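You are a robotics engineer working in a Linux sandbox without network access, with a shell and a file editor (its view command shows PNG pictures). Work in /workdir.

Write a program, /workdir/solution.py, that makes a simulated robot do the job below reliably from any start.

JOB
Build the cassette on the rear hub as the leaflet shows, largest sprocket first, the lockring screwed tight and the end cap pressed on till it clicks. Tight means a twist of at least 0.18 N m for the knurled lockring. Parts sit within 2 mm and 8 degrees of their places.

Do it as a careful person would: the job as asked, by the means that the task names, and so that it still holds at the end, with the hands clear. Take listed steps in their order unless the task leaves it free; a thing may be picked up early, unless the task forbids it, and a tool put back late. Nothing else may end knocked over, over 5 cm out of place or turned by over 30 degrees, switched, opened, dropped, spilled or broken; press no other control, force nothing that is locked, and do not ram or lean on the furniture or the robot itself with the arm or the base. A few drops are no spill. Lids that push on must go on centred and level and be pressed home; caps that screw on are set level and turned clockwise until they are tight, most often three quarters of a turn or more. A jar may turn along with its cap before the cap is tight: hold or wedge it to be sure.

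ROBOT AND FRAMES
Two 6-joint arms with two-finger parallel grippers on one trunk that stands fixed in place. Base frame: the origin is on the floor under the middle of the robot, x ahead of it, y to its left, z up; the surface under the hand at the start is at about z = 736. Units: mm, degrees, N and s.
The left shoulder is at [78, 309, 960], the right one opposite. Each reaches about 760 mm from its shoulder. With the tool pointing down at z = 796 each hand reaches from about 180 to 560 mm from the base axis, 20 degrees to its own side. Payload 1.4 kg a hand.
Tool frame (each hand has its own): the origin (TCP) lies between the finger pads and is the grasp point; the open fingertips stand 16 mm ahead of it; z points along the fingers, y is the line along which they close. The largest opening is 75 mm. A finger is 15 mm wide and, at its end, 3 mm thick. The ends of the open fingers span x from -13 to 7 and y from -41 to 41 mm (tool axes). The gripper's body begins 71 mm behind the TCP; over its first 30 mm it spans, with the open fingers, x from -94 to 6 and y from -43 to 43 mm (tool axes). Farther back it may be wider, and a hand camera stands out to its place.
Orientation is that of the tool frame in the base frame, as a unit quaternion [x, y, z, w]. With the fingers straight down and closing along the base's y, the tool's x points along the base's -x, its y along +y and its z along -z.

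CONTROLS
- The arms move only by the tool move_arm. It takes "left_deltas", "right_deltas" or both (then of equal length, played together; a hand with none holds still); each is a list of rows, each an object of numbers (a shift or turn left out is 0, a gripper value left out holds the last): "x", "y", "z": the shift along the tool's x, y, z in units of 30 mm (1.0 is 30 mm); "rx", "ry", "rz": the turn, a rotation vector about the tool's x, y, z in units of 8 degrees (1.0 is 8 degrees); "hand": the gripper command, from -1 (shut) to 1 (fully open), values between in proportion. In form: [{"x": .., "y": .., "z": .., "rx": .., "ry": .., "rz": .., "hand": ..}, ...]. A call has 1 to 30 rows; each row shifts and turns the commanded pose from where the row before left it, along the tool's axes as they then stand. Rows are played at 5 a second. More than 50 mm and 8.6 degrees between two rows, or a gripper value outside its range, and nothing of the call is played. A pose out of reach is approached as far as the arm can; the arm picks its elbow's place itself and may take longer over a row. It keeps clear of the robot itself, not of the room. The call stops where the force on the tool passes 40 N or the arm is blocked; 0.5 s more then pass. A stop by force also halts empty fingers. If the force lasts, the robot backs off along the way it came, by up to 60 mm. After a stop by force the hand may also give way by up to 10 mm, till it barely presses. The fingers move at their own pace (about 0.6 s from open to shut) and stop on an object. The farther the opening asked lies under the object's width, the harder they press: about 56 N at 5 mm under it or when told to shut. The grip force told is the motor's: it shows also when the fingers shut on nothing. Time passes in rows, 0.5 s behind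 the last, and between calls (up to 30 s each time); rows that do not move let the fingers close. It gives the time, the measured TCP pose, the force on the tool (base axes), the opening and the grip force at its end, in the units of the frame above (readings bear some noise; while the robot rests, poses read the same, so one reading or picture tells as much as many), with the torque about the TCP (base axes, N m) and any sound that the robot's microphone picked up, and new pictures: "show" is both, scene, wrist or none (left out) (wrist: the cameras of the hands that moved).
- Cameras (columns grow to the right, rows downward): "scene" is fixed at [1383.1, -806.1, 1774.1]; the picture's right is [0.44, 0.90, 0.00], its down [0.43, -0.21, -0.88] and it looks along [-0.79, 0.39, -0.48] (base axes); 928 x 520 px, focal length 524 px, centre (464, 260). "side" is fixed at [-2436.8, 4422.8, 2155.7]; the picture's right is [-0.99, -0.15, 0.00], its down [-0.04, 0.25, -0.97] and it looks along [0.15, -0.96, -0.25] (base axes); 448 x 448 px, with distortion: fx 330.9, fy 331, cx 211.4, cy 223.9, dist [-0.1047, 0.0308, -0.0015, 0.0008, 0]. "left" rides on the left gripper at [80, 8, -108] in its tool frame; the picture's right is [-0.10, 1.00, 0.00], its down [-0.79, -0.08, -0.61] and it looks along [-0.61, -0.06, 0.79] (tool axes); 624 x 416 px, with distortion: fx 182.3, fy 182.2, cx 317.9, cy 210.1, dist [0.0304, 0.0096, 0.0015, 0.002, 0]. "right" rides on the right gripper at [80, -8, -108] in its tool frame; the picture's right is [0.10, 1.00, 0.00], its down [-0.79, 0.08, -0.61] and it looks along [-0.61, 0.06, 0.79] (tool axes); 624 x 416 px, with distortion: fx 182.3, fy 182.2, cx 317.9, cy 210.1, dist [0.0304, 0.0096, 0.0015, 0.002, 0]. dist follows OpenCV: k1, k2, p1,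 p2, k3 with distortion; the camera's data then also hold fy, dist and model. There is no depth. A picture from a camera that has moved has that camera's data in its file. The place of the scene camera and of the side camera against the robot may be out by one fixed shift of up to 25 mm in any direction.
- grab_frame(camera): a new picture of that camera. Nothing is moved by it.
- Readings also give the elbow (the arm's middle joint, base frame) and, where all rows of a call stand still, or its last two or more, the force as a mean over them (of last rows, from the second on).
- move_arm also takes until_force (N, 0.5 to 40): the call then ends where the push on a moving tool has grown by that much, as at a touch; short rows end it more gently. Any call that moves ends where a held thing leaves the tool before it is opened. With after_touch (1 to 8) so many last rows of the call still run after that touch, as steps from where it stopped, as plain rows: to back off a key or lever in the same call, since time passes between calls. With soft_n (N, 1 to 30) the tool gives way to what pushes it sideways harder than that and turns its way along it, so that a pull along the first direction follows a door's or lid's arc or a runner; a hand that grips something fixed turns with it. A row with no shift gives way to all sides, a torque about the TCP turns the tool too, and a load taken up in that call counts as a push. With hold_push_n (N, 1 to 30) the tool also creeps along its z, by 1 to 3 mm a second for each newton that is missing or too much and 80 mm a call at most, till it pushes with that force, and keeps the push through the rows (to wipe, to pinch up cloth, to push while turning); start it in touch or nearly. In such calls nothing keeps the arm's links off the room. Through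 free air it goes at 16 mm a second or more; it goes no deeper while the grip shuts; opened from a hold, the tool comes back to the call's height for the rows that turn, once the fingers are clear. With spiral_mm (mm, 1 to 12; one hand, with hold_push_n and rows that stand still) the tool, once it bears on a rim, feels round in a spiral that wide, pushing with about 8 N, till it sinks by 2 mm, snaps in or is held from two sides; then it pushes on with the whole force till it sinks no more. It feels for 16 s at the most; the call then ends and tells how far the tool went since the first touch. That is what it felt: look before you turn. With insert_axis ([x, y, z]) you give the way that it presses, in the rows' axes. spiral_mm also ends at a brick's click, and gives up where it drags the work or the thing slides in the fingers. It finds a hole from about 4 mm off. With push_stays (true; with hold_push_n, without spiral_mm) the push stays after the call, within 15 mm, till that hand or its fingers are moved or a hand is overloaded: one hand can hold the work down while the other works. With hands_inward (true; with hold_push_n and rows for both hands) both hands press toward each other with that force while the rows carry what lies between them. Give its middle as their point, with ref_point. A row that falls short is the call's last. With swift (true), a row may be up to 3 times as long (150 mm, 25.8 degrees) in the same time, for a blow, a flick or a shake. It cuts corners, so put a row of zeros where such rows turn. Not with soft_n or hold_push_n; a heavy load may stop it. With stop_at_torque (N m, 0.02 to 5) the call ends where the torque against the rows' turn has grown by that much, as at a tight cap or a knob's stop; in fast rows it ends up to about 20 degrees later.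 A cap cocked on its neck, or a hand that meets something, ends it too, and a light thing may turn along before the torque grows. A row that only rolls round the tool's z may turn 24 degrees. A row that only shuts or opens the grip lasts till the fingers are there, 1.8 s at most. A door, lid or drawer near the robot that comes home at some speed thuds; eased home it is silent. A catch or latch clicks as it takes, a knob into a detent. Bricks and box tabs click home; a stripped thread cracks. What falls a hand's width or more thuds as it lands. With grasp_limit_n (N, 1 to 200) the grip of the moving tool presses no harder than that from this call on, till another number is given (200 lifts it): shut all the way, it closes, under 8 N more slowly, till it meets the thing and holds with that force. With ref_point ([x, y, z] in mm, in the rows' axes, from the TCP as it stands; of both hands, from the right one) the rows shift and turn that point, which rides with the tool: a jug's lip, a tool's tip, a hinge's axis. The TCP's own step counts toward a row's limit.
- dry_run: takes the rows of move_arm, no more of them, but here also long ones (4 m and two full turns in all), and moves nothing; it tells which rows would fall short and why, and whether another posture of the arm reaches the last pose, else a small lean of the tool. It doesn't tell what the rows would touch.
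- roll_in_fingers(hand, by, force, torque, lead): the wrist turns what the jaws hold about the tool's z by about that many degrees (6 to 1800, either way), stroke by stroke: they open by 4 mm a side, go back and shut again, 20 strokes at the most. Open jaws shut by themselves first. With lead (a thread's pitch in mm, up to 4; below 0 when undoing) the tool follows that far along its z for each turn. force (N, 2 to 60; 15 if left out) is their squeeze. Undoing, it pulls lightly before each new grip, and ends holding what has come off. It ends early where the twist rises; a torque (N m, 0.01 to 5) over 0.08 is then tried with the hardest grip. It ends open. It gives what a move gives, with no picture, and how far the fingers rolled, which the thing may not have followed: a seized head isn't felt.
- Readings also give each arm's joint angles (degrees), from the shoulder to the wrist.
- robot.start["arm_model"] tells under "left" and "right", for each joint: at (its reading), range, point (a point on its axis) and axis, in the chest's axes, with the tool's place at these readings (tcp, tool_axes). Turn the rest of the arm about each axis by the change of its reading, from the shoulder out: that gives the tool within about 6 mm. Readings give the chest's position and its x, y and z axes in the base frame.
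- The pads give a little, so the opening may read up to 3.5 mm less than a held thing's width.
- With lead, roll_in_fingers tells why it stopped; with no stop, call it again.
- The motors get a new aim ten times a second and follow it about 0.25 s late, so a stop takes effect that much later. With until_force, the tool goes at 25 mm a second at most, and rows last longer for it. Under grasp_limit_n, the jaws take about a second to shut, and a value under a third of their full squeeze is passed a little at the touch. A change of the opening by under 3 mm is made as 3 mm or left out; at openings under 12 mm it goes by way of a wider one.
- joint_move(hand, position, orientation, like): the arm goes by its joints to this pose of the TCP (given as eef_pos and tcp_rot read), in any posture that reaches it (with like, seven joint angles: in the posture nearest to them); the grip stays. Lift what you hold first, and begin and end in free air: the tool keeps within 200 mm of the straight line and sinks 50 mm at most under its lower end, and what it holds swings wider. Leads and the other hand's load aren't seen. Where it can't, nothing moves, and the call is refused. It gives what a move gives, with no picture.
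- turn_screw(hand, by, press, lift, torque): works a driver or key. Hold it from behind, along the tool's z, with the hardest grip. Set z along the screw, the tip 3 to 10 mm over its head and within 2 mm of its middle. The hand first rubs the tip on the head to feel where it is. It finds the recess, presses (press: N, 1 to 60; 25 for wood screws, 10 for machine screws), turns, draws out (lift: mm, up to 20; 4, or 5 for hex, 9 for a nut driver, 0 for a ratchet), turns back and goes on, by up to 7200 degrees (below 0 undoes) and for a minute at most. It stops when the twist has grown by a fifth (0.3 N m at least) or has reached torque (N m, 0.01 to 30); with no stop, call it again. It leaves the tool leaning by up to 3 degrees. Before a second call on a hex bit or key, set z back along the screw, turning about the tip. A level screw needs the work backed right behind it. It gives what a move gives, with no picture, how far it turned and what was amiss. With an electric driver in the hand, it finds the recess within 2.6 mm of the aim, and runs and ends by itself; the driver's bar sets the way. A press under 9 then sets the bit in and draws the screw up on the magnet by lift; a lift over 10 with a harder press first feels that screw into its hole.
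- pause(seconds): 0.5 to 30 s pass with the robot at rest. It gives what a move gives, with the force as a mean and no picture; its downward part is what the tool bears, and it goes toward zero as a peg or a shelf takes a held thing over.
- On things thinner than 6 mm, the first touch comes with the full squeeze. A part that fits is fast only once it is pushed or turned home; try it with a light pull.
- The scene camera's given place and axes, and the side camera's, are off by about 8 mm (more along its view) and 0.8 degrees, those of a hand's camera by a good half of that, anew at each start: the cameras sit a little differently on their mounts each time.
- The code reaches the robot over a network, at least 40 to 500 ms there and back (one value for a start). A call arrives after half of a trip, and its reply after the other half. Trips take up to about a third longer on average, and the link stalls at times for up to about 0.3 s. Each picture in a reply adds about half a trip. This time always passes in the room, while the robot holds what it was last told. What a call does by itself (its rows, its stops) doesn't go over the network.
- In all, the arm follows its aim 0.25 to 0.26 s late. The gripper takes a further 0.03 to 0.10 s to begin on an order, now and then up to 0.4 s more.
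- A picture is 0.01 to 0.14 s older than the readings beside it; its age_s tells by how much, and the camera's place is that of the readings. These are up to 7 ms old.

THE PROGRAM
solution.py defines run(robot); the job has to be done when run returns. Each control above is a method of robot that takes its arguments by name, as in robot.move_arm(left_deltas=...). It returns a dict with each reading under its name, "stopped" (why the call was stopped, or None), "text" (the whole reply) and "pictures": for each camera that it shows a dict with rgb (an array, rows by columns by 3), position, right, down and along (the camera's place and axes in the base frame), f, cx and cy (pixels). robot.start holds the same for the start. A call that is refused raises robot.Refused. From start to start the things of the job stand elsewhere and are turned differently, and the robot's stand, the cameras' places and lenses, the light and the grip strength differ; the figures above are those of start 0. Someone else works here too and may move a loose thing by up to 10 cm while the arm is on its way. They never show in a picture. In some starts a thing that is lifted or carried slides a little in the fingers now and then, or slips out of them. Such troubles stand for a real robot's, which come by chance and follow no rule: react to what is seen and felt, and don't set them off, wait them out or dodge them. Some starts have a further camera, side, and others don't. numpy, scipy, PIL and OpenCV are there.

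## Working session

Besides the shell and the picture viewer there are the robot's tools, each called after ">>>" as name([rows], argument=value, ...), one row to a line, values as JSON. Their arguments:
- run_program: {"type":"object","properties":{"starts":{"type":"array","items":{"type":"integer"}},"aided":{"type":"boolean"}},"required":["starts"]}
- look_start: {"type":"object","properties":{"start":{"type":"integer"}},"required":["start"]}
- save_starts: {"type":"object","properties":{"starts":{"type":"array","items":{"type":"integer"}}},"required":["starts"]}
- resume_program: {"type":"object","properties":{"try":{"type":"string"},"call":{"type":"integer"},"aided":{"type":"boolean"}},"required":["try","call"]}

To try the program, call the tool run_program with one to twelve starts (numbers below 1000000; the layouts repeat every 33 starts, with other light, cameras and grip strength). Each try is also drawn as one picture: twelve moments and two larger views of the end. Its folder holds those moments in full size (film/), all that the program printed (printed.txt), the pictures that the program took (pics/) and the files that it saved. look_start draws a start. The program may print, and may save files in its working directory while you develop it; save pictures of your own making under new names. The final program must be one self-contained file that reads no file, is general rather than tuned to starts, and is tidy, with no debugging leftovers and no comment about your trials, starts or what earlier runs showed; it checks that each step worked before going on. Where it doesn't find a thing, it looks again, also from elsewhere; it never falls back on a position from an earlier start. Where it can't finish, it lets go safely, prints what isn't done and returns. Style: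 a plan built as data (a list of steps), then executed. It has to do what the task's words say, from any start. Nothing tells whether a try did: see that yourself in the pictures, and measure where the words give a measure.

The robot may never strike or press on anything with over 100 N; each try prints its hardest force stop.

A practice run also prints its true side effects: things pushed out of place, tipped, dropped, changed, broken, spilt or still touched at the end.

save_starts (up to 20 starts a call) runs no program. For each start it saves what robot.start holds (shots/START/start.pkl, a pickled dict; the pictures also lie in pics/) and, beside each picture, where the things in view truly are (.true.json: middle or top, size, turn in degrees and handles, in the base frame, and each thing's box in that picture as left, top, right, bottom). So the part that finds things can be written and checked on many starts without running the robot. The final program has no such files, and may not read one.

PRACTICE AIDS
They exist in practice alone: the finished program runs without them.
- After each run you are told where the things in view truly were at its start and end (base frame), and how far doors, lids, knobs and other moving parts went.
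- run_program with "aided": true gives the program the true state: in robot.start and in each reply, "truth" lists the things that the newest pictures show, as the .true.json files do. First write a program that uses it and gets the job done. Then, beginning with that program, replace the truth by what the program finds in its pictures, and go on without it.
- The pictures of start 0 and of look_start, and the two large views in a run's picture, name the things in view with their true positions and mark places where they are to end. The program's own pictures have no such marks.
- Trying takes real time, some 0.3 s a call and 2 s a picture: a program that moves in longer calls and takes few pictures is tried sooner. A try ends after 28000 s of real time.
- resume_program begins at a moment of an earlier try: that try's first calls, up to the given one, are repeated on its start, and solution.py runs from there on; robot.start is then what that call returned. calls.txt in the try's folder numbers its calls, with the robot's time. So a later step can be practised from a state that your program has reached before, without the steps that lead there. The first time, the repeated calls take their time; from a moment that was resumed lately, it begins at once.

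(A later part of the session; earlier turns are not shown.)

```bash
cd /workdir && sed -n 655,1000p solution.py
```

```text
def distance_to(balls, hand, gap):
    """How far a gripper stays from some balls."""
    centres, radii = gripper_balls(hand, gap)
    return (np.linalg.norm(centres[:, None] - balls[0], axis=2) - radii[:, None] - balls[1]).min()


class Arm:
    """An arm that is steered in the board frame.

    Its readings are off the truth.  Each picture refines a belief of where the board
    stands (x, y, z, yaw) and of each joint's offset; what is left over is the slack.
    The arm also rests a little off its aim; the trim makes up for that.
    """

    def __init__(self, job, side):
        self.job, self.side, self.sign = job, side, SIGN[side]
        self.belief, self.slack, self.covariance = np.zeros(10), np.zeros(6), None
        self.aim, self.trim, self.mount = self.reading, np.zeros(6), None

    def read(self, name):
        return self.job.reply[f"{self.side}_{name}"]

    @property
    def reading(self):
        return Pose(self.read("eef_pos"), Rotation.from_quat(self.read("tcp_rot")).as_matrix())

    @property
    def gap(self):
        return self.read("finger_gap")

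    @property
    def board(self):
        return Pose(self.belief[:3], turn(self.belief[3] * UP))

    @property
    def hand(self):
        return self.board.inverse() @ (self.reading + self.error(self.reading))

    def error(self, reading):
        return posture(self.side, reading)[1] @ self.belief[4:] + self.slack

    def reading_for(self, hand):
        true = reading = self.board @ hand
        for _ in range(3):
            reading = true + -self.error(reading)
        return reading

    def margin(self, hand):
        """The degrees left to a joint's limit or the millimetres to the trunk, whichever are fewer."""
        true = self.board @ hand
        reading = true + -self.error(true)
        centres, radii = gripper_balls(reading, FULL_GAP)
        trunk = np.minimum(np.linalg.norm(np.maximum(centres - CROSSBAR, 0), axis=1),
                           np.hypot(*(centres - shoulder(self.side))[:, :2].T) - COLUMN)
        return min(posture(self.side, reading)[0], (trunk - radii).min())

    def heading_to(self, point):
        return bearing(point - self.board.inverse()(shoulder(self.side)))

    def sensitivity(self):
        lever = np.cross(np.radians(UP), self.reading.p - self.board.p)
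        return np.c_[-np.eye(6, 3), -np.r_[lever, UP], posture(self.side, self.reading)[1]]

    def doubt(self):
        slopes = self.sensitivity()
        return np.linalg.cholesky(slopes @ self.covariance @ slopes.T + SLACK ** 2)

    def learn(self, hand):
        """Take in where a picture shows the hand to be."""
        self.slack = np.zeros(6)
        if self.covariance is None:
            yaw = (self.reading @ hand.inverse()).yaw
            self.belief = np.r_[self.reading.p - turn(yaw * UP) @ hand.p, yaw, np.zeros(6)]
            self.covariance = np.diag(np.square([30, 30, 30, 8, 0.3, 1, 1.3, 1.5, 1.5, 2.5]))
        slopes, doubt = self.sensitivity(), self.doubt()
        gain = self.covariance @ slopes.T @ np.linalg.inv(doubt @ doubt.T)
        self.belief += gain @ (self.board @ hand - self.board @ self.hand)
        self.covariance += 1e-3 * np.eye(10) - gain @ slopes @ self.covariance
        self.slack = self.board @ hand - self.board @ self.hand

    def reframe(self, origin):
        board = self.board @ origin
        self.belief[:4] = *board.p, board.yaw

    def play(self, path, gap=None, **options):
        """Lead the aim along a path, past poses just out of reach; tell why it was stopped, if it was."""
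        shortfall = 0
        while path:
            rows = []
            for before, pose in zip([self.aim] + path, path[:30]):
                twist = (before.inverse() @ pose - Pose()) / [30, 30, 30, 8, 8, 8]
                rows.append(dict(zip(("x", "y", "z", "rx", "ry", "rz"), twist.tolist())))
            if gap is not None:
                rows[0]["hand"] = float(np.clip(2 * gap / FULL_GAP - 1, -1, 1))
            reply = self.job.reply = self.job.robot.move_arm(**{f"{self.side}_deltas": rows}, **options)
            self.job.heard += [line for line in reply["text"].splitlines() if line.startswith("heard")]
            if reply["stopped"]:
                self.aim = self.reading
                return reply["stopped"]
            short = re.search(r"out of reach.*?row (\d+)", reply["text"])
            played = int(short[1]) if short else len(rows)
            self.aim, path = path[played - 1], path[played:]
            if short:
                wanted, self.aim = self.aim, self.reading + self.trim
                shortfall += 3 + np.linalg.norm(wanted.p - self.aim.p)
                if shortfall > 40:
                    return f"the {self.side} arm does not reach"
                path = path and between(self.aim, path[0], 35, 7) + path[1:]
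        return None

    def push(self, *poses, step=35, angle=7, **options):
        """Go through poses of the hand, where something may hold it back."""
        path = [self.aim]
        for pose in poses:
            path += between(path[-1], self.reading_for(pose) + self.trim, step, angle)
        last = path[-1] - path[-2]
        if np.linalg.norm(last[:3]) > 6:
            path[-1:] = [path[-2] + share * last for share in (0.6, 0.9, 1)]
        return self.play(path[1:], **options)

    def move(self, *poses, **options):
        """Go through poses of the hand in free air."""
        stopped = self.push(*poses, **options)
        if stopped:
            raise Failed(stopped)
        self.trim += 0.3 * (self.aim - self.reading - self.trim)

    def settle(self, goal, within, tries=5):
        """Edge toward a pose; the joints stick and slip, so that takes several steps."""
        for _ in range(tries):
            off = goal - self.hand
            if np.linalg.norm(off[:3] / within) < 1 and np.linalg.norm(off[3:]) < 0.8:
                break
            self.move(goal)

    def open(self, gap, **options):
        self.play([self.aim], gap, **options)

    def picture(self):
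        return self.job.robot.grab_frame(camera=self.side)["pictures"][self.side]


# ------------------------------------------------------------------- the job

TRIES = 7
OVER = 186.0        # height at which parts are brought over the axle
CARRY = 40.0        # height at which parts are carried over the board
GOOD_PART = 0.5
GENTLE = 30         # N of squeeze where only the very tips of the fingers hold
STROKE = 44.0       # the lockring is turned from this many degrees one side to as many the other
FREE_STROKES = 12   # these run it down to just short of its seat, a good three turns deep
TIGHT = 0.35        # N m beyond the drag of the joints; the job asks for 0.18


class Grasp:
    """A hand's hold on a part, with the fingertips reaching by depth under the pinched line.

    The grip is the part's pose in the tool frame; yaw is how it is to be turned on the hub.
    """

    def __init__(self, arm, part, pinch, tilt, depth, yaw):
        self.arm, self.part, self.depth, self.yaw = arm, part, depth, yaw
        self.width, self.play, self.shallow = pinch.width, pinch.play, depth < 2.5
        sin, cos = np.sin(np.radians(tilt)), np.cos(np.radians(tilt))
        end = min(11, depth / (sin + 1e-6))
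        slant = (depth - end * sin) / (sin + cos)
        pad = Pose(FINGERTIP - np.array([end + slant, 0, depth / cos + slant]) / 2)
        self.planned = pad @ Pose(pinch.middle, pointing(pinch.heading, tilt)).inverse()
        self.grip = self.taken = self.planned

    def at(self, place, turned=0.0):
        """The hand's pose that holds the part level at a place.  Only a small swing is made up for."""
        swing = (self.grip - self.planned)[4]
        grip = self.grip + np.r_[0, 0, 0, 0, np.clip(swing, -5, 5) - swing, 0]
        return Pose(place, turn((self.yaw + turned) * UP)) @ grip.inverse()

    def at_hub(self, height, turned=0.0):
        return self.at(height * UP, turned)

    def arc(self, height, end, step):
        """Poses that turn the part about the hub's axis from where it is."""
        angles = np.linspace(self.turned, end, int(abs(end - self.turned) / step) + 2)
        return [self.at_hub(height, angle) for angle in angles[1:]]

    @property
    def turned(self):
        return wrap((self.arm.hand @ self.grip).yaw - self.yaw)

    @property
    def height(self):
        return (self.arm.hand @ self.grip).p[2]

    @property
    def holds(self):
        return max(1, self.width - self.play - 3.7) < self.arm.gap < self.width + 1

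    def close(self):
        """Squeeze the part; gently if only the very tips have it, or they would ride up on it."""
        self.arm.open(self.width - self.play - 10, grasp_limit_n=GENTLE if self.shallow else 200)


class Job:
    def __init__(self, robot):
        self.robot, self.reply, self.heard = robot, robot.start, []
        self.arms = [Arm(self, side) for side in SIGN]
        self.parts, self.board, self.built = make_parts(), make_board(), [make_hub()]
        self.scene = self.board + self.built + list(self.parts.values())
        self.top, self.carried = SHOULDER, None

    def other(self, arm):
        return self.arms[arm is self.arms[0]]

    # ---- seeing

    def survey(self, arm):
        """Find the board, from several places if need be.  The first survey calibrates the camera."""
        posts = np.array([post.pose.p + POST_TOP * UP for post in self.board[1:-2]])
        picture = arm.picture()
        axes = Rotation.from_matrix(np.array([picture[name] for name in ("right", "down", "along")]).T)
        nominal = arm.reading.inverse() @ Pose(picture["position"], axes.as_matrix())
        shots = [] if arm.mount else [(picture, arm.gap)]
        arm.belief, arm.slack, arm.covariance = np.zeros(10), np.zeros(6), None
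        for x, y, heading, tilt in ((330, 240, -15, 8), (400, 200, -25, 12), (290, 300, 0, 15), (380, 330, -40, 15)):
            arm.move(Pose((x, y * arm.sign, 1000), pointing(heading * arm.sign, tilt)))
            picture = arm.picture()
            if shots:
                shots.append((picture, arm.gap))
                arm.mount, support = fit_mount(shots, nominal)
            view = View(picture, arm.reading @ arm.mount)
            view.cover(arm.reading, arm.gap)
            best = Fit(None, 0.0)
            for view.camera in find_board(view, posts, 765):
                for doubt in (spread(6, 1.5), spread(2, 0.5)):
                    view.camera, support = fit_camera(view, self.scene, view.camera.p * [0, 0.7, 0], doubt, self.built)
                if support > best.support:
                    best = Fit(view.camera, support)
            if best.support > 0.56:
                arm.learn(best.pose @ arm.mount.inverse())
                arm.move(self.rest(arm))
                return
        raise Failed("the board was not found")

    def look(self, arm, unsure=()):
        """Take a picture, and find from it where the hand truly is."""
        if arm.covariance is None:
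            raise Failed("the board has not been found yet")
        other = self.other(arm)
        for limit in (4, np.inf):
            hand = arm.hand
            view = View(arm.picture(), hand @ arm.mount)
            view.cover(hand, arm.gap)
            if (view.camera.inverse()(other.hand(GRIPPER_BODY))[:, 2] > 0).any():
                view.cover(other.hand, other.gap)
            for widen in (1.3, 3, 6):
                view.camera = hand @ arm.mount
                view.camera, support = fit_camera(view, self.scene, hand.p, widen * arm.doubt(), unsure)
                if support > GOOD_SCENE:
                    break
            seen = view.camera @ arm.mount.inverse()
            surprise = np.linalg.norm(seen.p - hand.p)
            if support > GOOD_SCENE - 0.07 * (surprise < 2.5) and surprise < limit:
                arm.learn(seen)
                return view
            self.reply = self.robot.pause(seconds=0.5)
        raise Failed("the board is not where it was")

    def find_in_hand(self, grasp):
        """Look where a held part is; it may have slid or swung between the pads."""
        arm, part = grasp.arm, grasp.part
        if not grasp.holds:
            raise Failed(f"the {part.name} slipped out of the fingers")
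        part.pose = arm.hand @ grasp.grip
        views = [self.look(eye, [part]) for eye in (arm, self.other(arm))]
        taken, (x, y, z) = arm.hand @ grasp.taken, arm.hand.R.T
        modes = np.c_[np.r_[x, 0, 0, 0], np.r_[z, 0, 0, 0], bool(part.teeth) * np.r_[0, 0, 0, UP],
                      part.flat * np.r_[np.cross(UP, np.radians(y)) * part.height / 2, y]]
        play = 0.4 if part.teeth else 0.12
        firm, swung, slid = (play, play, 1, 0), (play / 2, play / 2, 1, 6), (3.5, 3.5, 2, 6)
        cases = [(taken, firm, 0), (taken, swung, 0.02), (taken, slid, 0.06), (part.pose, swung, 0.025)]
        fits = [fit_things(views, [part], pose, modes * sizes, self.scene) for pose, sizes, _ in cases]
        best = np.argmax([found.support - surprise - 0.007 * np.linalg.norm(found.pose.p - taken.p)
                          for found, (_, _, surprise) in zip(fits, cases)])
        part.pose = fits[best].pose
        grasp.grip = arm.hand.inverse() @ part.pose
        grasp.taken = Pose(grasp.taken.p, grasp.grip.R)
        return views

    def height_on_hub(self, part, expected):
        """Look how high a part sits on the hub."""
        part.pose = Pose(expected * UP, turn(part.pose.yaw * UP))
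        views = [self.look(arm, [part]) for arm in self.arms]
        found = fit_things(views, [part], part.pose, spread((0.3, 0.3, 2), (0.3, 0.3, bool(part.teeth))), self.scene)
        if found.support < 0.4:
            raise Failed(f"the {part.name} is not to be seen on the hub")
        return found.pose.p[2]

    def find_hub(self):
        """The stand is loose on the board: look where it is, and keep the frame's origin on it."""
        views = [self.look(arm, self.built) for arm in self.arms]
        for places in ([HUB], itertools.product(range(-108, 109, 12), range(-108, 109, 12), [0])):
            found = best_of(fit_things(views, self.built, Pose(place), spread((4, 4, 0), (0, 0, 5)), self.scene)
                            for place in places)
            if found.support > GOOD_SCENE:
                break
        else:
            raise Failed("the hub was not found")
        if np.linalg.norm(found.pose - Pose()) > 2:
            for thing in self.scene:
                if thing not in self.built:
                    thing.pose = found.pose.inverse() @ thing.pose
            for part in self.parts.values():
                part.post = found.pose.inverse()(part.post)
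            for arm in self.arms:
                arm.reframe(found.pose)

    def viewpoint(self, place, aside):
        """The arm and the pose that give the steepest close view of a place, from one side."""
        options = []
        for arm, share, back, height, tilt in itertools.product(
                self.arms, (1, 0.5), (-30, 0, 40, 80, 120), (85, 120, 160, 200), range(-5, 46, 5)):
            heading = arm.heading_to(place) + share * aside
            pose = Pose(place + polar(-back, heading, height), pointing(heading, tilt))
            sight = place - pose(arm.mount.p)
            if arm.sign * place[1] > -40 and 0.22 < -unit(sight) @ pose.R[:, 0] < 0.7:
                options.append(((1 + share) * sight[2] / (sight @ sight), arm, pose))
        for _, arm, pose in sorted(options, key=lambda option: option[0]):
            if min(arm.margin(pose), self.room(pose, FULL_GAP), self.apart(arm, pose)) > 15:
                return arm, pose
        arm = self.arms[int(place[1] < 0)]
        return arm, self.rest(arm)

    def look_for(self, part, place, guess):
        """Look at a place from two sides, and fit the part in whatever pose it shows."""
        views = []
        for aside in (-28, 28):
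            arm, pose = self.viewpoint(place, aside)
            self.travel(arm, pose, FULL_GAP)
            views.append(self.look(arm, [part]))
            self.travel(arm, self.rest(arm))
        guesses = [guess]
        if np.hypot(*place[:2]) < 15 and place[2] > SHOULDER - 5:
            guesses += [Pose(height * UP) for height in np.arange(self.top, AXLE_TOP, 6)]
            guesses += [Pose(137 * UP, turn(polar(28, angle))) for angle in range(0, 360, 60)]
        else:
            taken = np.array([other.pose.p for other in self.parts.values() if other is not part])
```

```bash
cd /workdir && sed -n 1000,1403p solution.py
```

```text
            taken = np.array([other.pose.p for other in self.parts.values() if other is not part])
            guesses += likely_poses(views, part, place, taken)
        fits = [fit_stray(views, part, guess, self.scene) for guess in guesses]
        # On its post a part's edges lie too near those of the post to count as evidence.
        if np.linalg.norm(part.post - place) < 120:
            on_post = fit_things(views, [part], Pose(part.post, guess.R), spread((1, 1, 0), (0, 0, 10)), self.scene)
            if on_post.support > GOOD_PART + 0.05:
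                fits.append(on_post)
        found = best_of(fits)
        # A sprocket's teeth fit in many ways, its notches in only one of them.
        turns = [found.pose @ Pose(R=turn(angle * UP)) for angle in np.arange(0, 359, 360 / max(part.teeth, 1))]
        turned = best_of(fit_things(views, [part], pose, spread(0.3, 0.5), self.scene) for pose in turns)
        return Fit(turned.pose, found.support)

    def locate(self, part):
        """Find a part again: first round where it was last, then all over the board."""
        last, best = part.pose, Fit(None, 0.0)
        places = [last.p * [1, 1, 0], (self.top + 15) * UP]
        places += [np.array([x, y, 0.0]) for x in (-85, 75) for y in (-270, -110, 110, 270)]
        for count, place in enumerate(sorted(places, key=lambda place: np.linalg.norm(place - last.p))):
            found = self.look_for(part, place, last)
            if found.support > 0.4:
                best = best_of([best, self.look_for(part, found.pose.p, found.pose)])
            if best.support > 0.56 - 0.01 * count:
                part.pose = best.pose
                return
        raise Failed(f"the {part.name} was not found")

    # ---- planning

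    def rest(self, arm, aside=215):
        for x in range(-110, 0, 15):
            place = np.array([x, aside * arm.sign, 200])
            pose = Pose(place, pointing(0.6 * arm.heading_to(place), 25))
            if arm.margin(pose) > 35:
                break
        return pose

    def room(self, hand, gap):
        """How far the gripper stays from the hub, its stand and the board."""
        centres, radii = gripper_balls(hand, gap)
        hub = np.maximum(np.hypot(*centres[:, :2].T) - 36, centres[:, 2] - AXLE_TOP)
        stand = np.linalg.norm(np.maximum(abs(centres) - STAND[2], 0), axis=1)
        return (np.minimum(np.minimum(hub, stand), centres[:, 2] + 5) - radii).min()

    def apart(self, arm, hand):
        """How much farther a hand stays from the other one than the robot demands."""
        other = self.other(arm)
        return distance_to(gripper_balls(other.hand, other.gap), hand, arm.gap) - 22

    def finger_room(self, hand, grasp):
        """How far the fingers' ends stay from the stand, the board, the posts and the other parts as they close."""
        ends = hand(np.reshape([both_fingers(FINGER_END, grasp.width + more) for more in (2, 10)], (-1, 3)))
        discs = [(part.post, 19, 3) for part in self.parts.values() if part.flat or part is not grasp.part]
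        discs += [(part.pose.p, part.radius, part.height) for part in self.parts.values()
                  if part not in self.built + [grasp.part]]
        apart = [np.maximum(np.hypot(*(ends - centre)[:, :2].T) - radius, ends[:, 2] - centre[2] - height)
                 for centre, radius, height in discs]
        floor = min(0, grasp.part.pose.p[2]) - 3
        return min(np.min(apart), (abs(ends) - STAND[2]).max(1).min(), ends[:, 2].min() - floor)

    def plan_grasp(self, part, depth, place, pinches):
        """The most upright grasp that reaches both the part and the place to which it is to go."""
        options = []
        for arm, tilt, pinch in itertools.product(self.arms, range(0, 61, 5), pinches):
            axes, to_place = part.pose.R @ turn(pinch.heading * UP), arm.heading_to(place)
            off = wrap(bearing(axes[:, 0]) - arm.heading_to(part.pose.p))
            if abs(off) < 100 and min(arm.sign * part.pose.p[1], arm.sign * place[1]) > -60:
                keyed = part.key is not None and not place[:2].any()
                for yaw in np.arange(part.key, 360, RIB_PITCH) if keyed else [to_place - pinch.heading]:
                    cost = abs(tilt - (15 if depth > 3 else 20)) + (50 * axes[2, 1]) ** 2 + 5 * pinch.play
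                    cost += (off / 9) ** 2 + (wrap(pinch.heading + yaw - to_place) / 5) ** 2
                    options.append((cost, arm, pinch, tilt, yaw))
        options.sort(key=lambda option: option[0])
        upright = [option for option in options if option[3] <= 45]
        rounds = [*itertools.product((1, 0.3), upright), *itertools.product([0.2], options)]
        for demand, (_, arm, pinch, tilt, yaw) in rounds:
            grasp = Grasp(arm, part, pinch, tilt, depth, yaw)
            pick, put = part.pose @ grasp.grip.inverse(), grasp.at(place)
            if ((part.near(HUB, 15) or self.room(pick, pinch.width + 10) > 18 * demand - 8)
                    and arm.margin(put) > 25 * demand and self.finger_room(pick, grasp) > demand
                    and min(map(arm.margin, (pick, pick.raised(45), put.raised(45)))) > 12 * demand):
                return grasp
        raise OutOfReach(f"no way to take the {part.name}")

    def plan_turning(self, part):
        """The most upright grasp with which a whole stroke can be turned at the hub."""
        for tilt, arm in itertools.product(range(15, 56, 5), self.arms):
            grasp = Grasp(arm, part, part.pinches()[0], tilt, 3.5, arm.heading_to(HUB) + 9)
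            if min(arm.margin(grasp.at_hub(self.top + 14, turned)) for turned in (-STROKE - 18, STROKE)) > 12:
                return grasp
        raise Failed(f"no way to turn the {part.name}")

    def route(self, grasp, start, goal):
        """Hand poses that carry a part from one pose to another: low, and round the other parts."""
        if start.p[2] > goal.p[2]:
            return self.route(grasp, goal, start)[::-1]
        grid = itertools.product((-120, -95, -55, -5, 40, 90), grasp.arm.sign * np.arange(-25, 250, 45), [CARRY])
        ways = np.array([[start.p, via, stage, (*stage[:2], goal.p[2]), goal.p]
                         for via, stage in itertools.product(grid, repeat=2)])
        legs = np.diff(ways, axis=1)
        points = ways[:, :-1] + np.linspace(0.05, 0.95, 10)[:, None, None, None] * legs
        risk = np.ones(points.shape[:-1])
        below = [(self.built[0], 62, 2)] + [(post, 19, 0.5) for post in self.board[1:]]
        below += [(part, part.radius, 3) for part in self.parts.values() if part not in self.built + [grasp.part]]
        for thing, radius, weight in below:
            apart = np.linalg.norm((points - thing.pose.p)[..., :2], axis=-1) - radius - grasp.part.radius
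            risk += weight * np.clip(0.5 - apart / 16, 0, 1)
        risk *= points[..., 2] * np.linalg.norm(legs, axis=-1)
        turns = [turn(share * (goal - start)[3:]) @ start.R for share in (0, 0.5, 1, 1, 1)]

        def clearance(hand):
            return min(self.room(hand, grasp.width), grasp.arm.margin(hand), 9)
        least = min(clearance(pose @ grasp.grip.inverse()) for pose in (start, goal))
        for leeway, way in itertools.product((1, 9), ways[np.argsort(risk.sum((0, 2)))]):
            hands = [Pose(p, R) @ grasp.grip.inverse() for p, R in zip(way, turns)]
            if all(clearance(hand) > least - leeway for hand in along(hands)):
                return hands
        raise Failed(f"no way to carry the {grasp.part.name}")

    def route_to(self, grasp, place):
        """The route from over where a part is to over a place."""
        pose = grasp.part.pose
        start, goal = (np.r_[p[:2], max(CARRY, p[2] + 20) if p[2] < 90 else OVER] for p in (pose.p, place))
        axes = pose.R if start[2] < OVER else turn(pose.yaw * UP)
        return self.route(grasp, Pose(start, axes), grasp.at(goal) @ grasp.grip)

    def watch(self, eye, way, gap):
        """Bring a hand's camera to where it sees the hub's top from the side of the working hand."""
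        target, best = FREEHUB_TOP * UP, (np.inf, None)
        balls = [np.concatenate(column) for column in zip(*(gripper_balls(hand, gap) for hand in along(way)))]
        first = bearing(-way[-1].R[:, 0])
        options = itertools.product(range(20, 91, 10), (160, 180, 210, 240), (30, 42), (10, 20, 30, 40))
        for azimuth, distance, aside, tilt in options:
            cost = distance / abs(np.sin(np.radians(azimuth * eye.sign + first))) + tilt / 2 - aside / 2
            if cost >= best[0]:
                continue
            axes = pointing((aside - azimuth) * eye.sign, tilt)
            camera = target - polar(0.93 * distance, -azimuth * eye.sign, -0.37 * distance)
            pose = Pose(camera - axes @ eye.mount.p, axes)
            if distance_to(balls, pose, 20) > 24 and self.room(pose, 20) > 25 and eye.margin(pose) > 12:
                best = (cost, pose)
        self.travel(eye, best[1] or self.rest(eye), 20)

    # ---- handling

    def travel(self, arm, goal, gap=None):
        """Move an empty hand: straight, or over or round the hub where that is in the way."""
        def corners(pose):
            high = pose.raised(max(0, 195 - pose.p[2]))
            aside = pose + np.array([0, 100 * arm.sign, 30, 0, 0, 0])
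            return [high] if np.hypot(*pose.p[:2]) < 50 else [pose, high, aside]

        def trouble(way):
            return sum(0.1 - min(0, self.room(pose, widest) - 8, arm.margin(pose), self.apart(arm, pose))
                       for pose in along(way))
        widest = max(arm.gap, gap or 0)
        ways = [(arm.hand, a, b, goal) for a in corners(arm.hand) for b in corners(goal)]
        arm.move(*min(ways, key=trouble)[1:], gap=gap)

    def make_way(self, arm):
        other = self.other(arm)
        self.travel(other, self.rest(other, 300))

    def take_hold(self, grasp):
        """Close the fingers on a part.  If it lies flat on a surface, their tips go down on that."""
        arm, part, gap, depth = grasp.arm, grasp.part, grasp.width + 10, grasp.depth
        self.travel(arm, (part.pose @ grasp.grip.inverse()).raised(45), gap)
        view = self.look(arm, [part])
        found = fit_things([view], [part], part.pose, spread((1, 1, 0), (0, 0, 2 * bool(part.teeth))), self.scene)
        if found.support < GOOD_PART:
            raise Failed(f"the {part.name} is not where it was")
        part.pose = found.pose
        pick, press = part.pose @ grasp.grip.inverse(), 4 * grasp.shallow
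        arm.move(pick.raised(depth + 6), step=15)
        self.look(arm)
        arm.settle(pick.raised(depth + 6), (0.7, 0.7, 1.5), 3)
        for _ in range(4):
            arm.move(pick.raised(press), step=4)
            arm.settle(pick.raised(press), 0.9)
            if press:
                arm.push(Pose(pick.p - press * (UP + 0.4 * np.cross(pick.R[:, 1], UP)), pick.R), step=2)
            grasp.close()
            self.look(arm)
            off = arm.hand.p - pick.p
            if grasp.holds and (grasp.shallow or np.linalg.norm(off) < 1 + depth / 4):
                grasp.grip = arm.hand.inverse() @ part.pose
                grasp.grip.p[1] = grasp.planned.p[1]
                self.carried, grasp.taken = grasp, grasp.grip
                return
            arm.open(gap)
        raise Failed(f"the {part.name} could not be gripped")

    def carry(self, grasp, route):
        grasp.arm.move(grasp.arm.hand.raised(10))
        grasp.arm.move(*route, step=30)

    def fetch(self, part, depth):
        """Bring a part over the axle, with the fingertips that deep under the line of the grip."""
        grasp = self.plan_grasp(part, depth, FREEHUB_TOP * UP, part.pinches())
        route = self.route_to(grasp, FREEHUB_TOP * UP)
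        self.travel(grasp.arm, self.rest(grasp.arm))
        self.watch(self.other(grasp.arm), route + [route[-1].raised(-70)], grasp.width + 10)
        self.take_hold(grasp)
        self.carry(grasp, route)
        views = self.find_in_hand(grasp)
        hub = fit_things(views, self.built, Pose(), spread((1, 1, 0), 0), self.scene)
        if hub.support < 0.4 or np.linalg.norm(hub.pose.p) > 2:
            raise Failed("the hub is not where it was")
        return grasp

    def put_back(self, grasp):
        """Lay a held part on its post."""
        arm, part = grasp.arm, grasp.part
        grasp.yaw += max(range(-60, 61, 15), key=lambda a: min(25, arm.margin(grasp.at(part.post, a))) - abs(a) / 20)
        self.carry(grasp, self.route_to(grasp, part.post))
        for height in (16, 5 if part.flat else 12):
            self.find_in_hand(grasp)
            arm.settle(grasp.at(part.post + height * UP), (0.5, 0.5, 1.5))
        arm.push(grasp.at(part.post), step=2)
        self.let_go(grasp, 40)

    def draw_out(self, part):
        """Hook the shut fingertips into a part's bore and draw it off whatever it lies on."""
        tip = part.pose.p - (0.5 + part.pose.lean / 6) * UP
        away = 40 * unit((part.pose.R[:, 2] + unit(tip) / 5) * [1, 1, 0])
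        options = []
        choices = itertools.product(self.arms, range(-90, 91, 30), (20, 35, 50), range(0, 360, 45))
        for arm, aside, lean, toward in choices:
            axes = turn(polar(lean, toward)) @ pointing(arm.heading_to(tip) + aside, 0)
            lowest = min(FINGER_END @ axes.T, key=lambda point: point[2])
            hook, end = Pose(tip - lowest, axes), Pose(tip - lowest + away, axes)
            margin = min(map(arm.margin, (hook, hook.raised(35), end, end.raised(35))))
            room = min(self.room(hook, 0), self.room(hook.raised(35), 0)) + 5
            options.append((min(margin, room, 60 + arm.sign * tip[1], 15) - lean / 10, arm, hook, end))
        clearance, arm, hook, end = max(options, key=lambda option: option[0])
        if clearance > -5:
            self.make_way(arm)
            self.travel(arm, end.raised(35), 0)
            self.look(arm, [part])
            arm.move(hook.raised(30))
            arm.settle(hook.raised(15), 1.5)
            arm.push(hook, end, step=4, until_force=12)
            arm.move(arm.hand.raised(35))

    def tidy(self, part):
        """Pick up a flat part that has gone astray, and lay it on the nearest free post."""
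        free = [other.post for other in self.built[1:] + [part]]
        part.post = min(free, key=lambda post: np.linalg.norm(post - part.pose.p))
        depth, pinches = 4, part.pinches()
        if not part.near(HUB, 15):
            lift = part.radius * np.sin(np.radians(part.pose.lean)) if part.pose.lean > 5 else 0
            depth, pinches = min(depth, part.height / 2 + lift), pinches + part.wall_pinches()
        grasp = self.plan_grasp(part, depth, part.post, pinches)
        self.make_way(grasp.arm)
        self.take_hold(grasp)
        self.put_back(grasp)

    def start_on_shaft(self, grasp, mouth, low, offset):
        """Try to get a held part onto the shaft that it meets at the height mouth.

        The offset varies what is seen least well: a sprocket's turn, or a ring's distance.
        """
        arm, part = grasp.arm, grasp.part
        arm.move(grasp.at_hub(mouth + 4), step=15)
        for _ in range(3):
            arm.settle(grasp.at_hub(mouth + 3), (0.5, 0.5, 2), 4)
            self.find_in_hand(grasp)
            if np.hypot(*part.pose.p[:2]) < 0.8 and abs(grasp.turned) < 1:
                break
        if part.pose.lean > 7:
            raise Failed(f"the {part.name} has swung in the fingers")
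        aside = np.r_[arm.hand.R[:, 1], 0, 0, 0]
        ahead, around = np.r_[np.cross(aside[:3], UP), 0, 0, 0], np.r_[0, 0, 0, UP]
        wanted = offset * (3 * around if part.teeth else ahead)
        loops = [2 * np.cos(a) * ahead + np.sin(a) * aside + 2 * np.sin(1.5 * a) * around for a in np.arange(2, 14)]
        nudge = -0.5 * ahead
        for wiggle in ([], [], loops):
            middle = grasp.at_hub(low - 1) + (wanted + nudge)
            arm.push(*[middle + twist for twist in wiggle], middle, step=1.5)
            self.find_in_hand(grasp)
            highest = grasp.height + 17 * np.sin(np.radians(part.pose.lean))
            if highest < max(mouth - 1.8, low + 0.8) and part.near(HUB, 2 + abs(offset)):
                return True
            # A hand that is held up gives way forward as well.
            nudge = 0.5 * (wanted - (part.pose - Pose())) * [1, 1, 0, 0, 0, 0] - 0.4 * (grasp.height - low) * ahead
        return False

    def thread(self, grasp, mouth, release):
        """Put a held part on the shaft, and bring it down to the height release."""
        low = max(release, mouth - 4)
        for offset in (0, 0, -1, 1, -2):
            if self.start_on_shaft(grasp, mouth, low, offset):
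                goal = grasp.arm.hand.raised(release - grasp.height)
                if release == low or not grasp.arm.push(goal, step=4, until_force=15) or grasp.height < low - 5:
                    return
        raise Failed(f"the {grasp.part.name} does not go on")

    def let_go(self, grasp, rise):
        grasp.arm.open(grasp.width + 10)
        if self.carried:
            self.carried, grasp.part.pose = None, grasp.arm.hand @ grasp.grip
        grasp.arm.move(grasp.arm.hand.raised(rise))

    def regrip(self, grasp):
        """Swing back and take the lockring anew, with the fingertips clear of the teeth under it."""
        arm, part = grasp.arm, grasp.part
        arm.move(*grasp.arc(self.top + 9, STROKE, 6))
        part.pose.p[2] = self.height_on_hub(part, part.pose.p[2])
        low, high = self.top + 2.6, part.pose.p[2] + part.height - 1.8
        goal = grasp.at_hub(0, STROKE)
        goal = goal.raised((low + high) / 2 - goal(FINGERTIP)[2])
        for _ in range(5):
            arm.move(goal, step=2)
            arm.settle(goal, (1.5, 1.5, (high - low) / 3))
            grasp.close()
            if grasp.holds and low < arm.hand(FINGERTIP)[2] < high:
                return
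            self.let_go(grasp, 4)
        raise Failed("the lockring could not be gripped")

    def spin(self, grasp):
        """Turn the lockring by one stroke; tell whether it ran freely."""
        path = grasp.arc(grasp.height - 1.5, -STROKE, 5) + [grasp.at_hub(grasp.height + 1, -STROKE)]
        return not grasp.arm.push(*path, stop_at_torque=0.25)

    def tighten(self, grasp, drag):
        """Ease the lockring home in small steps; tell whether it got tight within the stroke.

        The hand bears down as the twist grows, so that the stand does not turn along.
        """
        arm, height, twists = grasp.arm, grasp.height, [0] * 8
        for pose in grasp.arc(height - 1.5, -STROKE - 18, 2):
            arm.push(pose.raised(-20 * max(0, np.mean(twists[-2:]))))
            twists.append(arm.read("moment")[2] - drag)
            tight = np.mean(twists[-2:]) > TIGHT or np.mean(twists[-8:]) > 0.8 * TIGHT
            if tight:
                print(f"The lockring took a twist of {max(twists):.2f} N m.")
                break
        arm.push(grasp.at_hub(height + 1, grasp.turned))
        return tight

    # ---- the steps of the plan

    def stack(self, part):
        if not (part.near(HUB, 3) and part.pose.p[2] < self.top + 1.5):
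            if not part.near(part.post, 6) or part.pose.lean > 10:
                self.tidy(part)
                self.locate(part)
            grasp = self.fetch(part, np.clip(FREEHUB_TOP - self.top + part.height / 2 - 2.5, 3.5, 7))
            fingertips = -grasp.grip.inverse()(FINGERTIP)[2]
            self.thread(grasp, FREEHUB_TOP, self.top + max(0, fingertips - 3 * bool(part.teeth)))
            self.let_go(grasp, OVER - grasp.height)
        if self.height_on_hub(part, self.top) > self.top + 1.5:
            raise Failed(f"the {part.name} did not go all the way down")
        self.built.append(part)
        self.top += part.height

    def screw_on(self, part):
        if not part.near(HUB, 3):
            grasp = self.fetch(part, 3.5)
            self.thread(grasp, AXLE_TOP + 5, self.top + 4)
            self.let_go(grasp, OVER - grasp.height)
        grasp, drag, tight = self.plan_turning(part), [0.1], False
        self.withdraw()
        grasp.arm.move(grasp.at_hub(AXLE_TOP + 12), gap=grasp.width + 10)
        self.look(grasp.arm)
        grasp.arm.move(grasp.at_hub(self.top + 14), step=10)
        for stroke in range(FREE_STROKES + 8):
            self.regrip(grasp)
            if stroke < FREE_STROKES and self.spin(grasp):
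                drag.append(grasp.arm.read("moment")[2])
            else:
                tight = self.tighten(grasp, np.median(drag))
            grasp.arm.open(grasp.width + 10)
            if tight:
                break
        self.withdraw()
        self.find_hub()
        if self.height_on_hub(part, self.top) > self.top + 1.7 or not tight:
            raise Failed("the lockring is not tight on the sprockets")
        self.built.append(part)

    def press_on(self, part):
        if part.near(HUB, 3):
            grasp = self.plan_grasp(part, 6, part.pose.p, part.pinches())
            self.take_hold(grasp)
        else:
            grasp, self.heard = self.fetch(part, 6), []
            self.thread(grasp, AXLE_TOP, CAP_SEAT + 2)
        arm, lean = grasp.arm, np.zeros(6)
        for depth in range(3, 60, 4):
            goal = grasp.at_hub(CAP_SEAT - depth)
            stopped = arm.push(goal + lean, step=2)
            lean[3:] += 0.4 * (goal - arm.hand)[3:]
            clicked = any("snap" in sound or "click" in sound for sound in self.heard)
            if clicked or stopped or arm.read("ft_force")[2] > 34:
                break
        arm.push(grasp.at_hub(CAP_SEAT), step=6)
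        self.let_go(grasp, 30)
        if self.height_on_hub(part, CAP_SEAT) > CAP_SEAT + 2 or not clicked:
            raise Failed("the end cap did not click home")
        self.built.append(part)
```

```bash
cd /workdir && ls dev | head -100; ls runs/047_start5003/pics/*.png | awk -F/ '{print $NF}' | tail -75 | tr '\n' ' '; cat runs/047_start5003/pics/595_right.json; sed -n 425,463p runs/047_start5003/calls.txt | tr '\n' ';'
```

```text
D.json
__pycache__
ba.py
base0.py
build.py
calf.py
cals.py
cs.py
dv.py
e1.py
e2.py
e3.py
e4.py
e40.py
e41.py
e42.py
e43.py
e44.py
e45.py
e46.py
e47.py
e5.py
e6.py
e7.py
ed.py
em.py
en.py
fl.py
fp.py
hl.py
id.py
kin.py
kin0.py
lint.py
lm.py
mont.py
pl.py
rc.py
reach.py
sd.py
st.py
sv.py
t1.py
t10.py
t11.py
t12.py
t13.py
t14.py
t15.py
t16.py
t2.py
t20.py
t21.py
t22.py
t23.py
t24.py
t25.py
t26.py
t27.py
t28.py
t29.py
t3.py
t30.py
t4.py
t5.py
t6.py
t7.py
t8.py
t9.py
tail.py
tplan.py
tplan2.py
views.pkl
vis0.py
vis1.py
x_back.py
x_clamp.py
x_data.py
x_drop.py
x_dry.py
x_floor.py
x_id.py
x_id2.py
x_l.py
x_map.py
x_ramp.py
x_re.py
x_slip.py
x_th.py
x_time.py
x_undo.py
462_right.png 465_right.png 466_left.png 473_right.png 474_left.png 476_right.png 477_left.png 482_right.png 483_left.png 485_right.png 486_left.png 489_left.png 490_right.png 494_left.png 497_left.png 501_left.png 504_left.png 505_right.png 511_left.png 512_right.png 517_left.png 518_right.png 520_left.png 521_right.png 525_left.png 526_right.png 530_right.png 532_right.png 541_right.png 544_right.png 545_left.png 552_right.png 553_left.png 555_right.png 556_left.png 558_right.png 559_left.png 566_left.png 569_left.png 570_right.png 578_left.png 579_right.png 587_left.png 588_right.png 594_left.png 595_right.png 604_left.png 605_right.png 611_left.png 612_right.png 620_left.png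 621_right.png 627_left.png 628_right.png 634_left.png 635_right.png 658_left.png 659_right.png 660_left.png 661_right.png 665_right.png 667_right.png 674_right.png 677_right.png 678_left.png 685_right.png 686_left.png 690_right.png 691_left.png 693_right.png 694_left.png 696_right.png 697_left.png 706_left.png 707_right.png {"position": [257.9, -228.6, 1014.7], "right": [-0.3052, 0.9507, -0.0549], "down": [0.4274, 0.1883, 0.8843], "along": [0.851, 0.2464, -0.4638], "f": 182.3, "cx": 317.9, "cy": 210.1, "fy": 182.2, "dist": [0.0304, 0.0096, 0.0015, 0.002, 0], "model": "radial", "age_s": 0.044}425 646.4 s grab_frame;426 648.1 s move_arm;427 648.6 s grab_frame;428 649.5 s grab_frame;429 651.1 s move_arm;430 652.4 s move_arm;431 653.6 s move_arm;432 654.8 s move_arm;433 655.4 s grab_frame;434 656.3 s grab_frame;435 658.6 s move_arm;436 659.1 s grab_frame;437 660.0 s grab_frame;438 661.7 s move_arm;439 663.6 s move_arm;440 664.2 s grab_frame;441 665.1 s grab_frame;442 667.9 s move_arm;443 670.4 s move_arm;444 673.3 s move_arm;445 673.9 s grab_frame;446 676.4 s move_arm;447 677.0 s grab_frame;448 678.6 s move_arm;449 680.3 s move_arm;450 682.2 s move_arm;451 682.8 s grab_frame;452 684.7 s move_arm;453 689.6 s move_arm;454 690.2 s grab_frame;455 691.1 s grab_frame;456 693.8 s move_arm;457 695.1 s move_arm;458 696.6 s move_arm;459 697.8 s move_arm;460 699.1 s move_arm;461 699.6 s grab_frame;462 700.5 s grab_frame;463 702.4 s move_arm;
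```

```bash
cd /workdir && sed -n 60,330p solution.py
```

```text
def wrap(angle, period=360.0):
    return (angle + period / 2) % period - period / 2


def bearing(v):
    return np.degrees(np.arctan2(v[1], v[0]))


def polar(radius, angle, z=0.0):
    a = np.radians(angle)
    return np.stack(np.broadcast_arrays(radius * np.cos(a), radius * np.sin(a), z), -1)


def pointing(heading, tilt):
    """Tool axes for fingers that lean by tilt from straight down toward heading."""
    return turn([0, 0, heading]) @ turn([0, 180 - tilt, 0])


class Pose:
    def __init__(self, p=(0, 0, 0), R=np.eye(3)):
        self.p, self.R = np.array(p, float), R

    def __matmul__(self, other):
        return Pose(self(other.p), self.R @ other.R)

    def __call__(self, points):
        return np.asarray(points) @ self.R.T + self.p

    def __sub__(self, other):
        """The shift and rotation vector that lead from the other pose to this one."""
        rotation = Rotation.from_matrix(self.R @ other.R.T).as_rotvec()
        return np.r_[self.p - other.p, np.degrees(rotation)]

    def __add__(self, twist):
        return Pose(self.p + twist[:3], turn(twist[3:]) @ self.R)

    def inverse(self):
        return Pose(-self.R.T @ self.p, self.R.T)

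    def raised(self, height):
        return Pose(self.p + height * UP, self.R)

    @property
    def yaw(self):
        return bearing((self.R[0, 0] + self.R[1, 1], self.R[1, 0] - self.R[0, 1]))

    @property
    def lean(self):
        return np.degrees(np.arccos(min(1.0, abs(self.R[2, 2]))))


# ------------------------------------------------------- shapes of the things

Pinch = namedtuple("Pinch", "heading middle width play", defaults=[0])


class Shape:
    """A thing's edges, and the solid rings with which it hides other edges."""

    def __init__(self):
        self.rows, self.walls, self.solids = np.zeros((0, 16)), [], []

    def edge(self, path, side, face, rounding=0.0, weight=1.0):
        """Add the edge along a fine path, between a side wall and a top or bottom face."""
        steps = np.diff(path, axis=0)
        along, ones = unit(steps), np.ones((len(steps), 1))
        rank = (len(self.rows) + np.arange(len(steps))) * 0.618034 % 1
        self.rows = np.r_[self.rows, np.c_[
            path[:-1] + steps / 2, along, side * np.cross(along, UP), ones * face * UP,
            ones * rounding, ones * weight, np.linalg.norm(steps, axis=1), rank]]
        return self

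    def outline(self, corners, spacing, side=1, face=1, **style):
        for a, b in zip(corners, np.roll(corners, -1, axis=0)):
            count = max(1, round(np.linalg.norm(b - a) / spacing))
            self.edge(np.linspace(a, b, count + 1), side, face, **style)
        return self

    def ring(self, inner, outer, low, high, rounding=0.0, weight=1.0, faces=(1, -1)):
        for (radius, side), face in itertools.product(((outer, 1), (inner, -1)), faces):
            if radius:
                path = polar(radius, np.linspace(0, 360, int(4 * radius)), high if face > 0 else low)
                self.edge(path, side, face, rounding, weight)
        if high - low >= 3:
            self.walls.append((outer, low + 1.5, high - 1.5, weight))
        self.solids.append((inner, outer, low, high))
        return self

    def edges(self, eye, focal):
        """Points, directions and weights of the edges that face the eye, a few pixels apart."""
        pixels = focal * self.rows[:, 14] / np.linalg.norm(eye - self.rows[:, :3], axis=1)
        rows = self.rows[self.rows[:, 15] < pixels * self.rows[:, 13] / 2]
        point, along, side, face, rounding = np.split(rows[:, :13], [3, 6, 9, 12], axis=1)
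        a, b = ((unit(eye - point) * n).sum(1, keepdims=True) for n in (side, face))
        crease = (a > 0) & (b > 0)
        normal = unit(np.where(crease, side + face, abs(b) * side + abs(a) * face))
        weight = np.where(crease, np.where(rounding > 0.5, 0, 0.6), 1)
        found = np.c_[point + rounding * (normal - side - face), along, weight]
        found = [found[((np.maximum(a, b) > 0) & (weight > 0))[:, 0]]]
        for radius, low, high, density in self.walls:
            pixels = focal * (high - low) * np.hypot(*eye[:2]) / ((eye - high * UP) ** 2).sum()
            count = round(density * (4 + pixels / 2))
            graze = np.degrees(np.arccos(min(1.0, radius / np.hypot(*eye[:2]))))
            for angle in (bearing(eye) - graze, bearing(eye) + graze):
                found.append(np.c_[polar(radius, angle, np.linspace(low, high, count)),
                                   np.tile([0, 0, 1, 1], (count, 1))])
        return np.concatenate(found)

    def hides(self, eye, points):
        ray = points - eye
        rise = np.where(abs(ray[:, 2]) < 1e-6, 1e-6, ray[:, 2])
        nearest = -(ray[:, :2] @ eye[:2]) / (ray[:, :2] ** 2).sum(1)
        last = 1 - 1.5 / np.linalg.norm(ray, axis=1)
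        hidden = np.zeros(len(points), bool)
        for inner, outer, low, high in self.solids:
            a, b = (low + 0.25 - eye[2]) / rise, (high - 0.25 - eye[2]) / rise
            enter, leave = np.maximum(np.minimum(a, b), 0), np.minimum(np.maximum(a, b), last)
            t = np.array([np.clip(nearest, enter, leave), enter, leave])
            r = np.hypot(eye[0] + ray[:, 0] * t, eye[1] + ray[:, 1] * t)
            hidden |= (enter < leave) & (r[0] < outer - 0.25) & (r.max(0) > inner + 0.25)
        return hidden


class Thing:
    def __init__(self, shape, pose):
        self.shape, self.pose = shape, pose


class Part(Thing):
    """A loose part.  Its origin lies on its axis, in the face on which it rests.

    A part with a key goes on the hub at that yaw, or a whole number of ribs from it.
    """

    def __init__(self, name, shape, post, radius, height, teeth=0, yaw=0, key=None):
        super().__init__(shape, Pose(post, turn(yaw * UP)))
        self.name, self.radius, self.height, self.teeth = name, radius, height, teeth
        self.post, self.flat, self.key = np.array(post, float), height < 5, key

    def near(self, place, within):
        return np.hypot(*(self.pose.p - place)[:2]) < within

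    def pinches(self):
        """Ways to pinch the part by its rim, in its own frame.  A sprocket is held by two teeth."""
        level = max(self.height / 2, self.height - 3)
        if not self.teeth:
            return [Pinch(heading, level * UP, 2 * self.radius) for heading in range(0, 360, 10)]
        tips = polar(self.radius, np.arange(self.teeth) * 360 / self.teeth, level)
        return [Pinch(bearing(a - b) - 90, (a + b) / 2, np.linalg.norm(a - b))
                for skip in {self.teeth // 2, (self.teeth + 1) // 2}
                for a, b in zip(tips, np.roll(tips, skip, axis=0))]

    def wall_pinches(self):
        """Ways to pinch a sprocket between a tooth and its bore; a finger may sink in beside them."""
        middle, width = (self.radius + BORE) / 2, self.radius - BORE
        return [Pinch(angle + side, polar(middle, angle, self.height / 2), width, play=7)
                for angle in np.linspace(0, 360, self.teeth, endpoint=False) for side in (-90, 90)]


BOARD = np.array([[-159.5, -349, 0], [139, -349, 0], [139, 349, 0], [-159.5, 349, 0]])
STAND = np.array([[-41.3, -59, 19.75], [41.3, -59, 19.75], [41.3, 59, 19.75], [-41.3, 59, 19.75]])
POST_TOP, SHOULDER, FREEHUB_TOP, CAP_SEAT, AXLE_TOP = 12.0, 108.0, 143.0, 153.0, 162.5
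HUB, BORE, RIB_YAW, RIB_PITCH = np.zeros(3), 15.5, 30.0, 60.0
SPROCKET_POSTS = {17: (92, 290), 16: (-100, 290), 15: (-4, 200), 14: (-100, 110),
                  13: (92, 110), 12: (-4, 290), 11: (-100, 200)}
THIN_POSTS = [(-105, -115), (-105, -275), (85, -275), (85, -195), (-10, -275), (-105, -195)]
THICK_POST, LOCKRING_POST, CAP_POST = (-10, -195), (-10, -115), (85, -115)


def splined(core, rib, half_width, yaw, z):
    """Corners of the outline of six ribs or notches."""
    angles = [-half_width, 0, half_width, half_width, RIB_PITCH / 2, RIB_PITCH - half_width]
    angles = (yaw + RIB_PITCH * np.arange(6)[:, None] + angles).ravel()
    return polar(np.tile([rib] * 3 + [core] * 3, 6) + 0.1, angles, z)


def sprocket(teeth):
    tip, height, half = 12.7 / (2 * np.sin(np.pi / teeth)) + 1.88, 1.85, np.pi / teeth
    flank = half - 2.9 / (tip - 3.5)
    angles = np.degrees(2 * half * np.arange(teeth)[:, None]
                        + [-flank, -1.3 / tip, 1.3 / tip, flank, half]).ravel()
    radii = tip - np.tile([3.5, 0, 0, 3.5, 5.6], teeth)
    shape = Shape()
    for face, z in ((1, height), (-1, 0)):
        shape.outline(polar(radii, angles, z), 2.2, 1, face)
        shape.outline(splined(BORE, 17.5, 16.7, 0, z), 2.2, -1, face)
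    shape.solids.append((16.0, tip - 3.5, 0, height))
    post = (*SPROCKET_POSTS[teeth], POST_TOP)
    return Part(f"sprocket {teeth}", shape, post, tip, height, teeth, yaw=23 * teeth - 90, key=RIB_YAW)


def spacer(name, post, height):
    return Part(name, Shape().ring(17.6, 20.5, 0, height, 1.0), (*post, POST_TOP), 20.5, height)


def make_parts():
    parts = [sprocket(teeth) for teeth in SPROCKET_POSTS]
    parts += [spacer(f"thin spacer {i + 1}", post, 3.0) for i, post in enumerate(THIN_POSTS)]
    parts += [spacer("thick spacer", THICK_POST, 4.5),
              Part("lockring", Shape().ring(8.3, 19.5, 0, 8, 0.3), (*LOCKRING_POST, 13), 19.5, 8, key=0),
              Part("end cap", Shape().ring(0, 10.4, 0, 13, 1.0), (*CAP_POST, 8), 10.4, 13)]
    return {part.name: part for part in parts}


def make_hub():
    hub = Shape().outline(STAND, 3, weight=0.15).outline(STAND * [1, 1, 0], 3, face=-1, weight=0.1)
    hub.ring(0, 7.5, FREEHUB_TOP, AXLE_TOP, 0.9, faces=(1,))
    hub.ring(12.8, 15, SHOULDER, FREEHUB_TOP, faces=()).walls.pop()
    hub.outline(splined(15, 17.05, 15, RIB_YAW, FREEHUB_TOP - 0.5), 2)
    hub.walls.append((16.95, SHOULDER + 1, FREEHUB_TOP - 2, 1))
    hub.ring(0, 19.5, 103, SHOULDER).ring(0, 29, 99.5, 103, 0.6).ring(0, 28, 48.5, 52, 0.6, 0.5)
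    hub.solids += [(0, 16.3, SHOULDER, FREEHUB_TOP - 1), (0, 16, 20, 100), (0, 55, 0, 19)]
    return Thing(hub, Pose())


def make_board():
    """The board, followed by its wooden posts; the last two are those of the lockring and the cap."""
    things = [Thing(Shape().outline(BOARD, 3, weight=0.25), Pose())]
    for places, radius, height, boss, top in ((SPROCKET_POSTS.values(), 19, POST_TOP, 14.5, 14.3),
                                              (THIN_POSTS + [THICK_POST], 19, POST_TOP, 15.9, 14.3),
                                              ([LOCKRING_POST], 13, 8.2, 6.5, 12.2),
                                              ([CAP_POST], 9.9, 8.2, 6.5, 12.0)):
        post = Shape().ring(0, radius, 0, height, 0.3, 0.4).ring(0, boss, height, top, 0.3, 0.4, faces=(1,))
        things += [Thing(post, Pose((*place, 0))) for place in places]
    return things


# A finger in the tool frame, y counted outward from its pad: its outline, and its hull.
FINGER_OUTLINE = np.array([
    [7.1, 22.7, -49.1], [7.1, 16.4, -34], [7.1, 7.5, -12.9], [6.9, 5.5, -1.1], [7, 2.6, 14.2],
    [6.4, 0.3, 14.7], [-4, 0.1, 14.5], [-16.5, 0.1, 0.9], [-25.6, 0.7, -9.4], [-41.9, 1.8, -27.3]])
FINGER_HULL = np.array([[7, 0, 15], [7, 3, 15], [-4, 0, 15], [-4, 3, 15], [7, 23, -49],
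                        [7, 0, -75], [7, 23, -75], [-85, 0, -75], [-85, 15, -75]])
FINGER_END = np.r_[FINGER_HULL[:4], [[7, 6, 0], [-17, 0, 0], [-17, 5, 0]]]
GRIPPER_BODY = np.array(list(itertools.product((-94, 6), (-45, 45), (-71, -101))))
FINGERTIP = np.array([7, 0, 15.5])


def both_fingers(points, gap):
    return [(points + [0, gap / 2, 0]) * [1, side, 1] for side in (1, -1)]


def finger_edges(gap):
    found = []
    for outline in both_fingers(FINGER_OUTLINE, gap):
        for a, b in zip(outline, outline[1:]):
            count = max(2, round(np.linalg.norm(b - a) / 2.2))
            found += [np.r_[a + (b - a) * (i + 0.5) / count, unit(b - a), 1] for i in range(count)]
    return np.array(found)


# -------------------------------------------------------------------- vision

DIRECTIONS = 8
Fit = namedtuple("Fit", "pose support")


def best_of(fits):
    return max(fits, key=lambda found: found.support, default=Fit(None, 0.0))


def sample(image, pixels, method=cv2.INTER_CUBIC):
    return cv2.remap(image, pixels.astype(np.float32), None, method, borderMode=cv2.BORDER_REPLICATE)


class View:
    """A picture and the pose of the camera that took it."""

    def __init__(self, picture, camera):
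        self.rgb, self.camera, self.lens = picture["rgb"], camera, picture["dist"]
```

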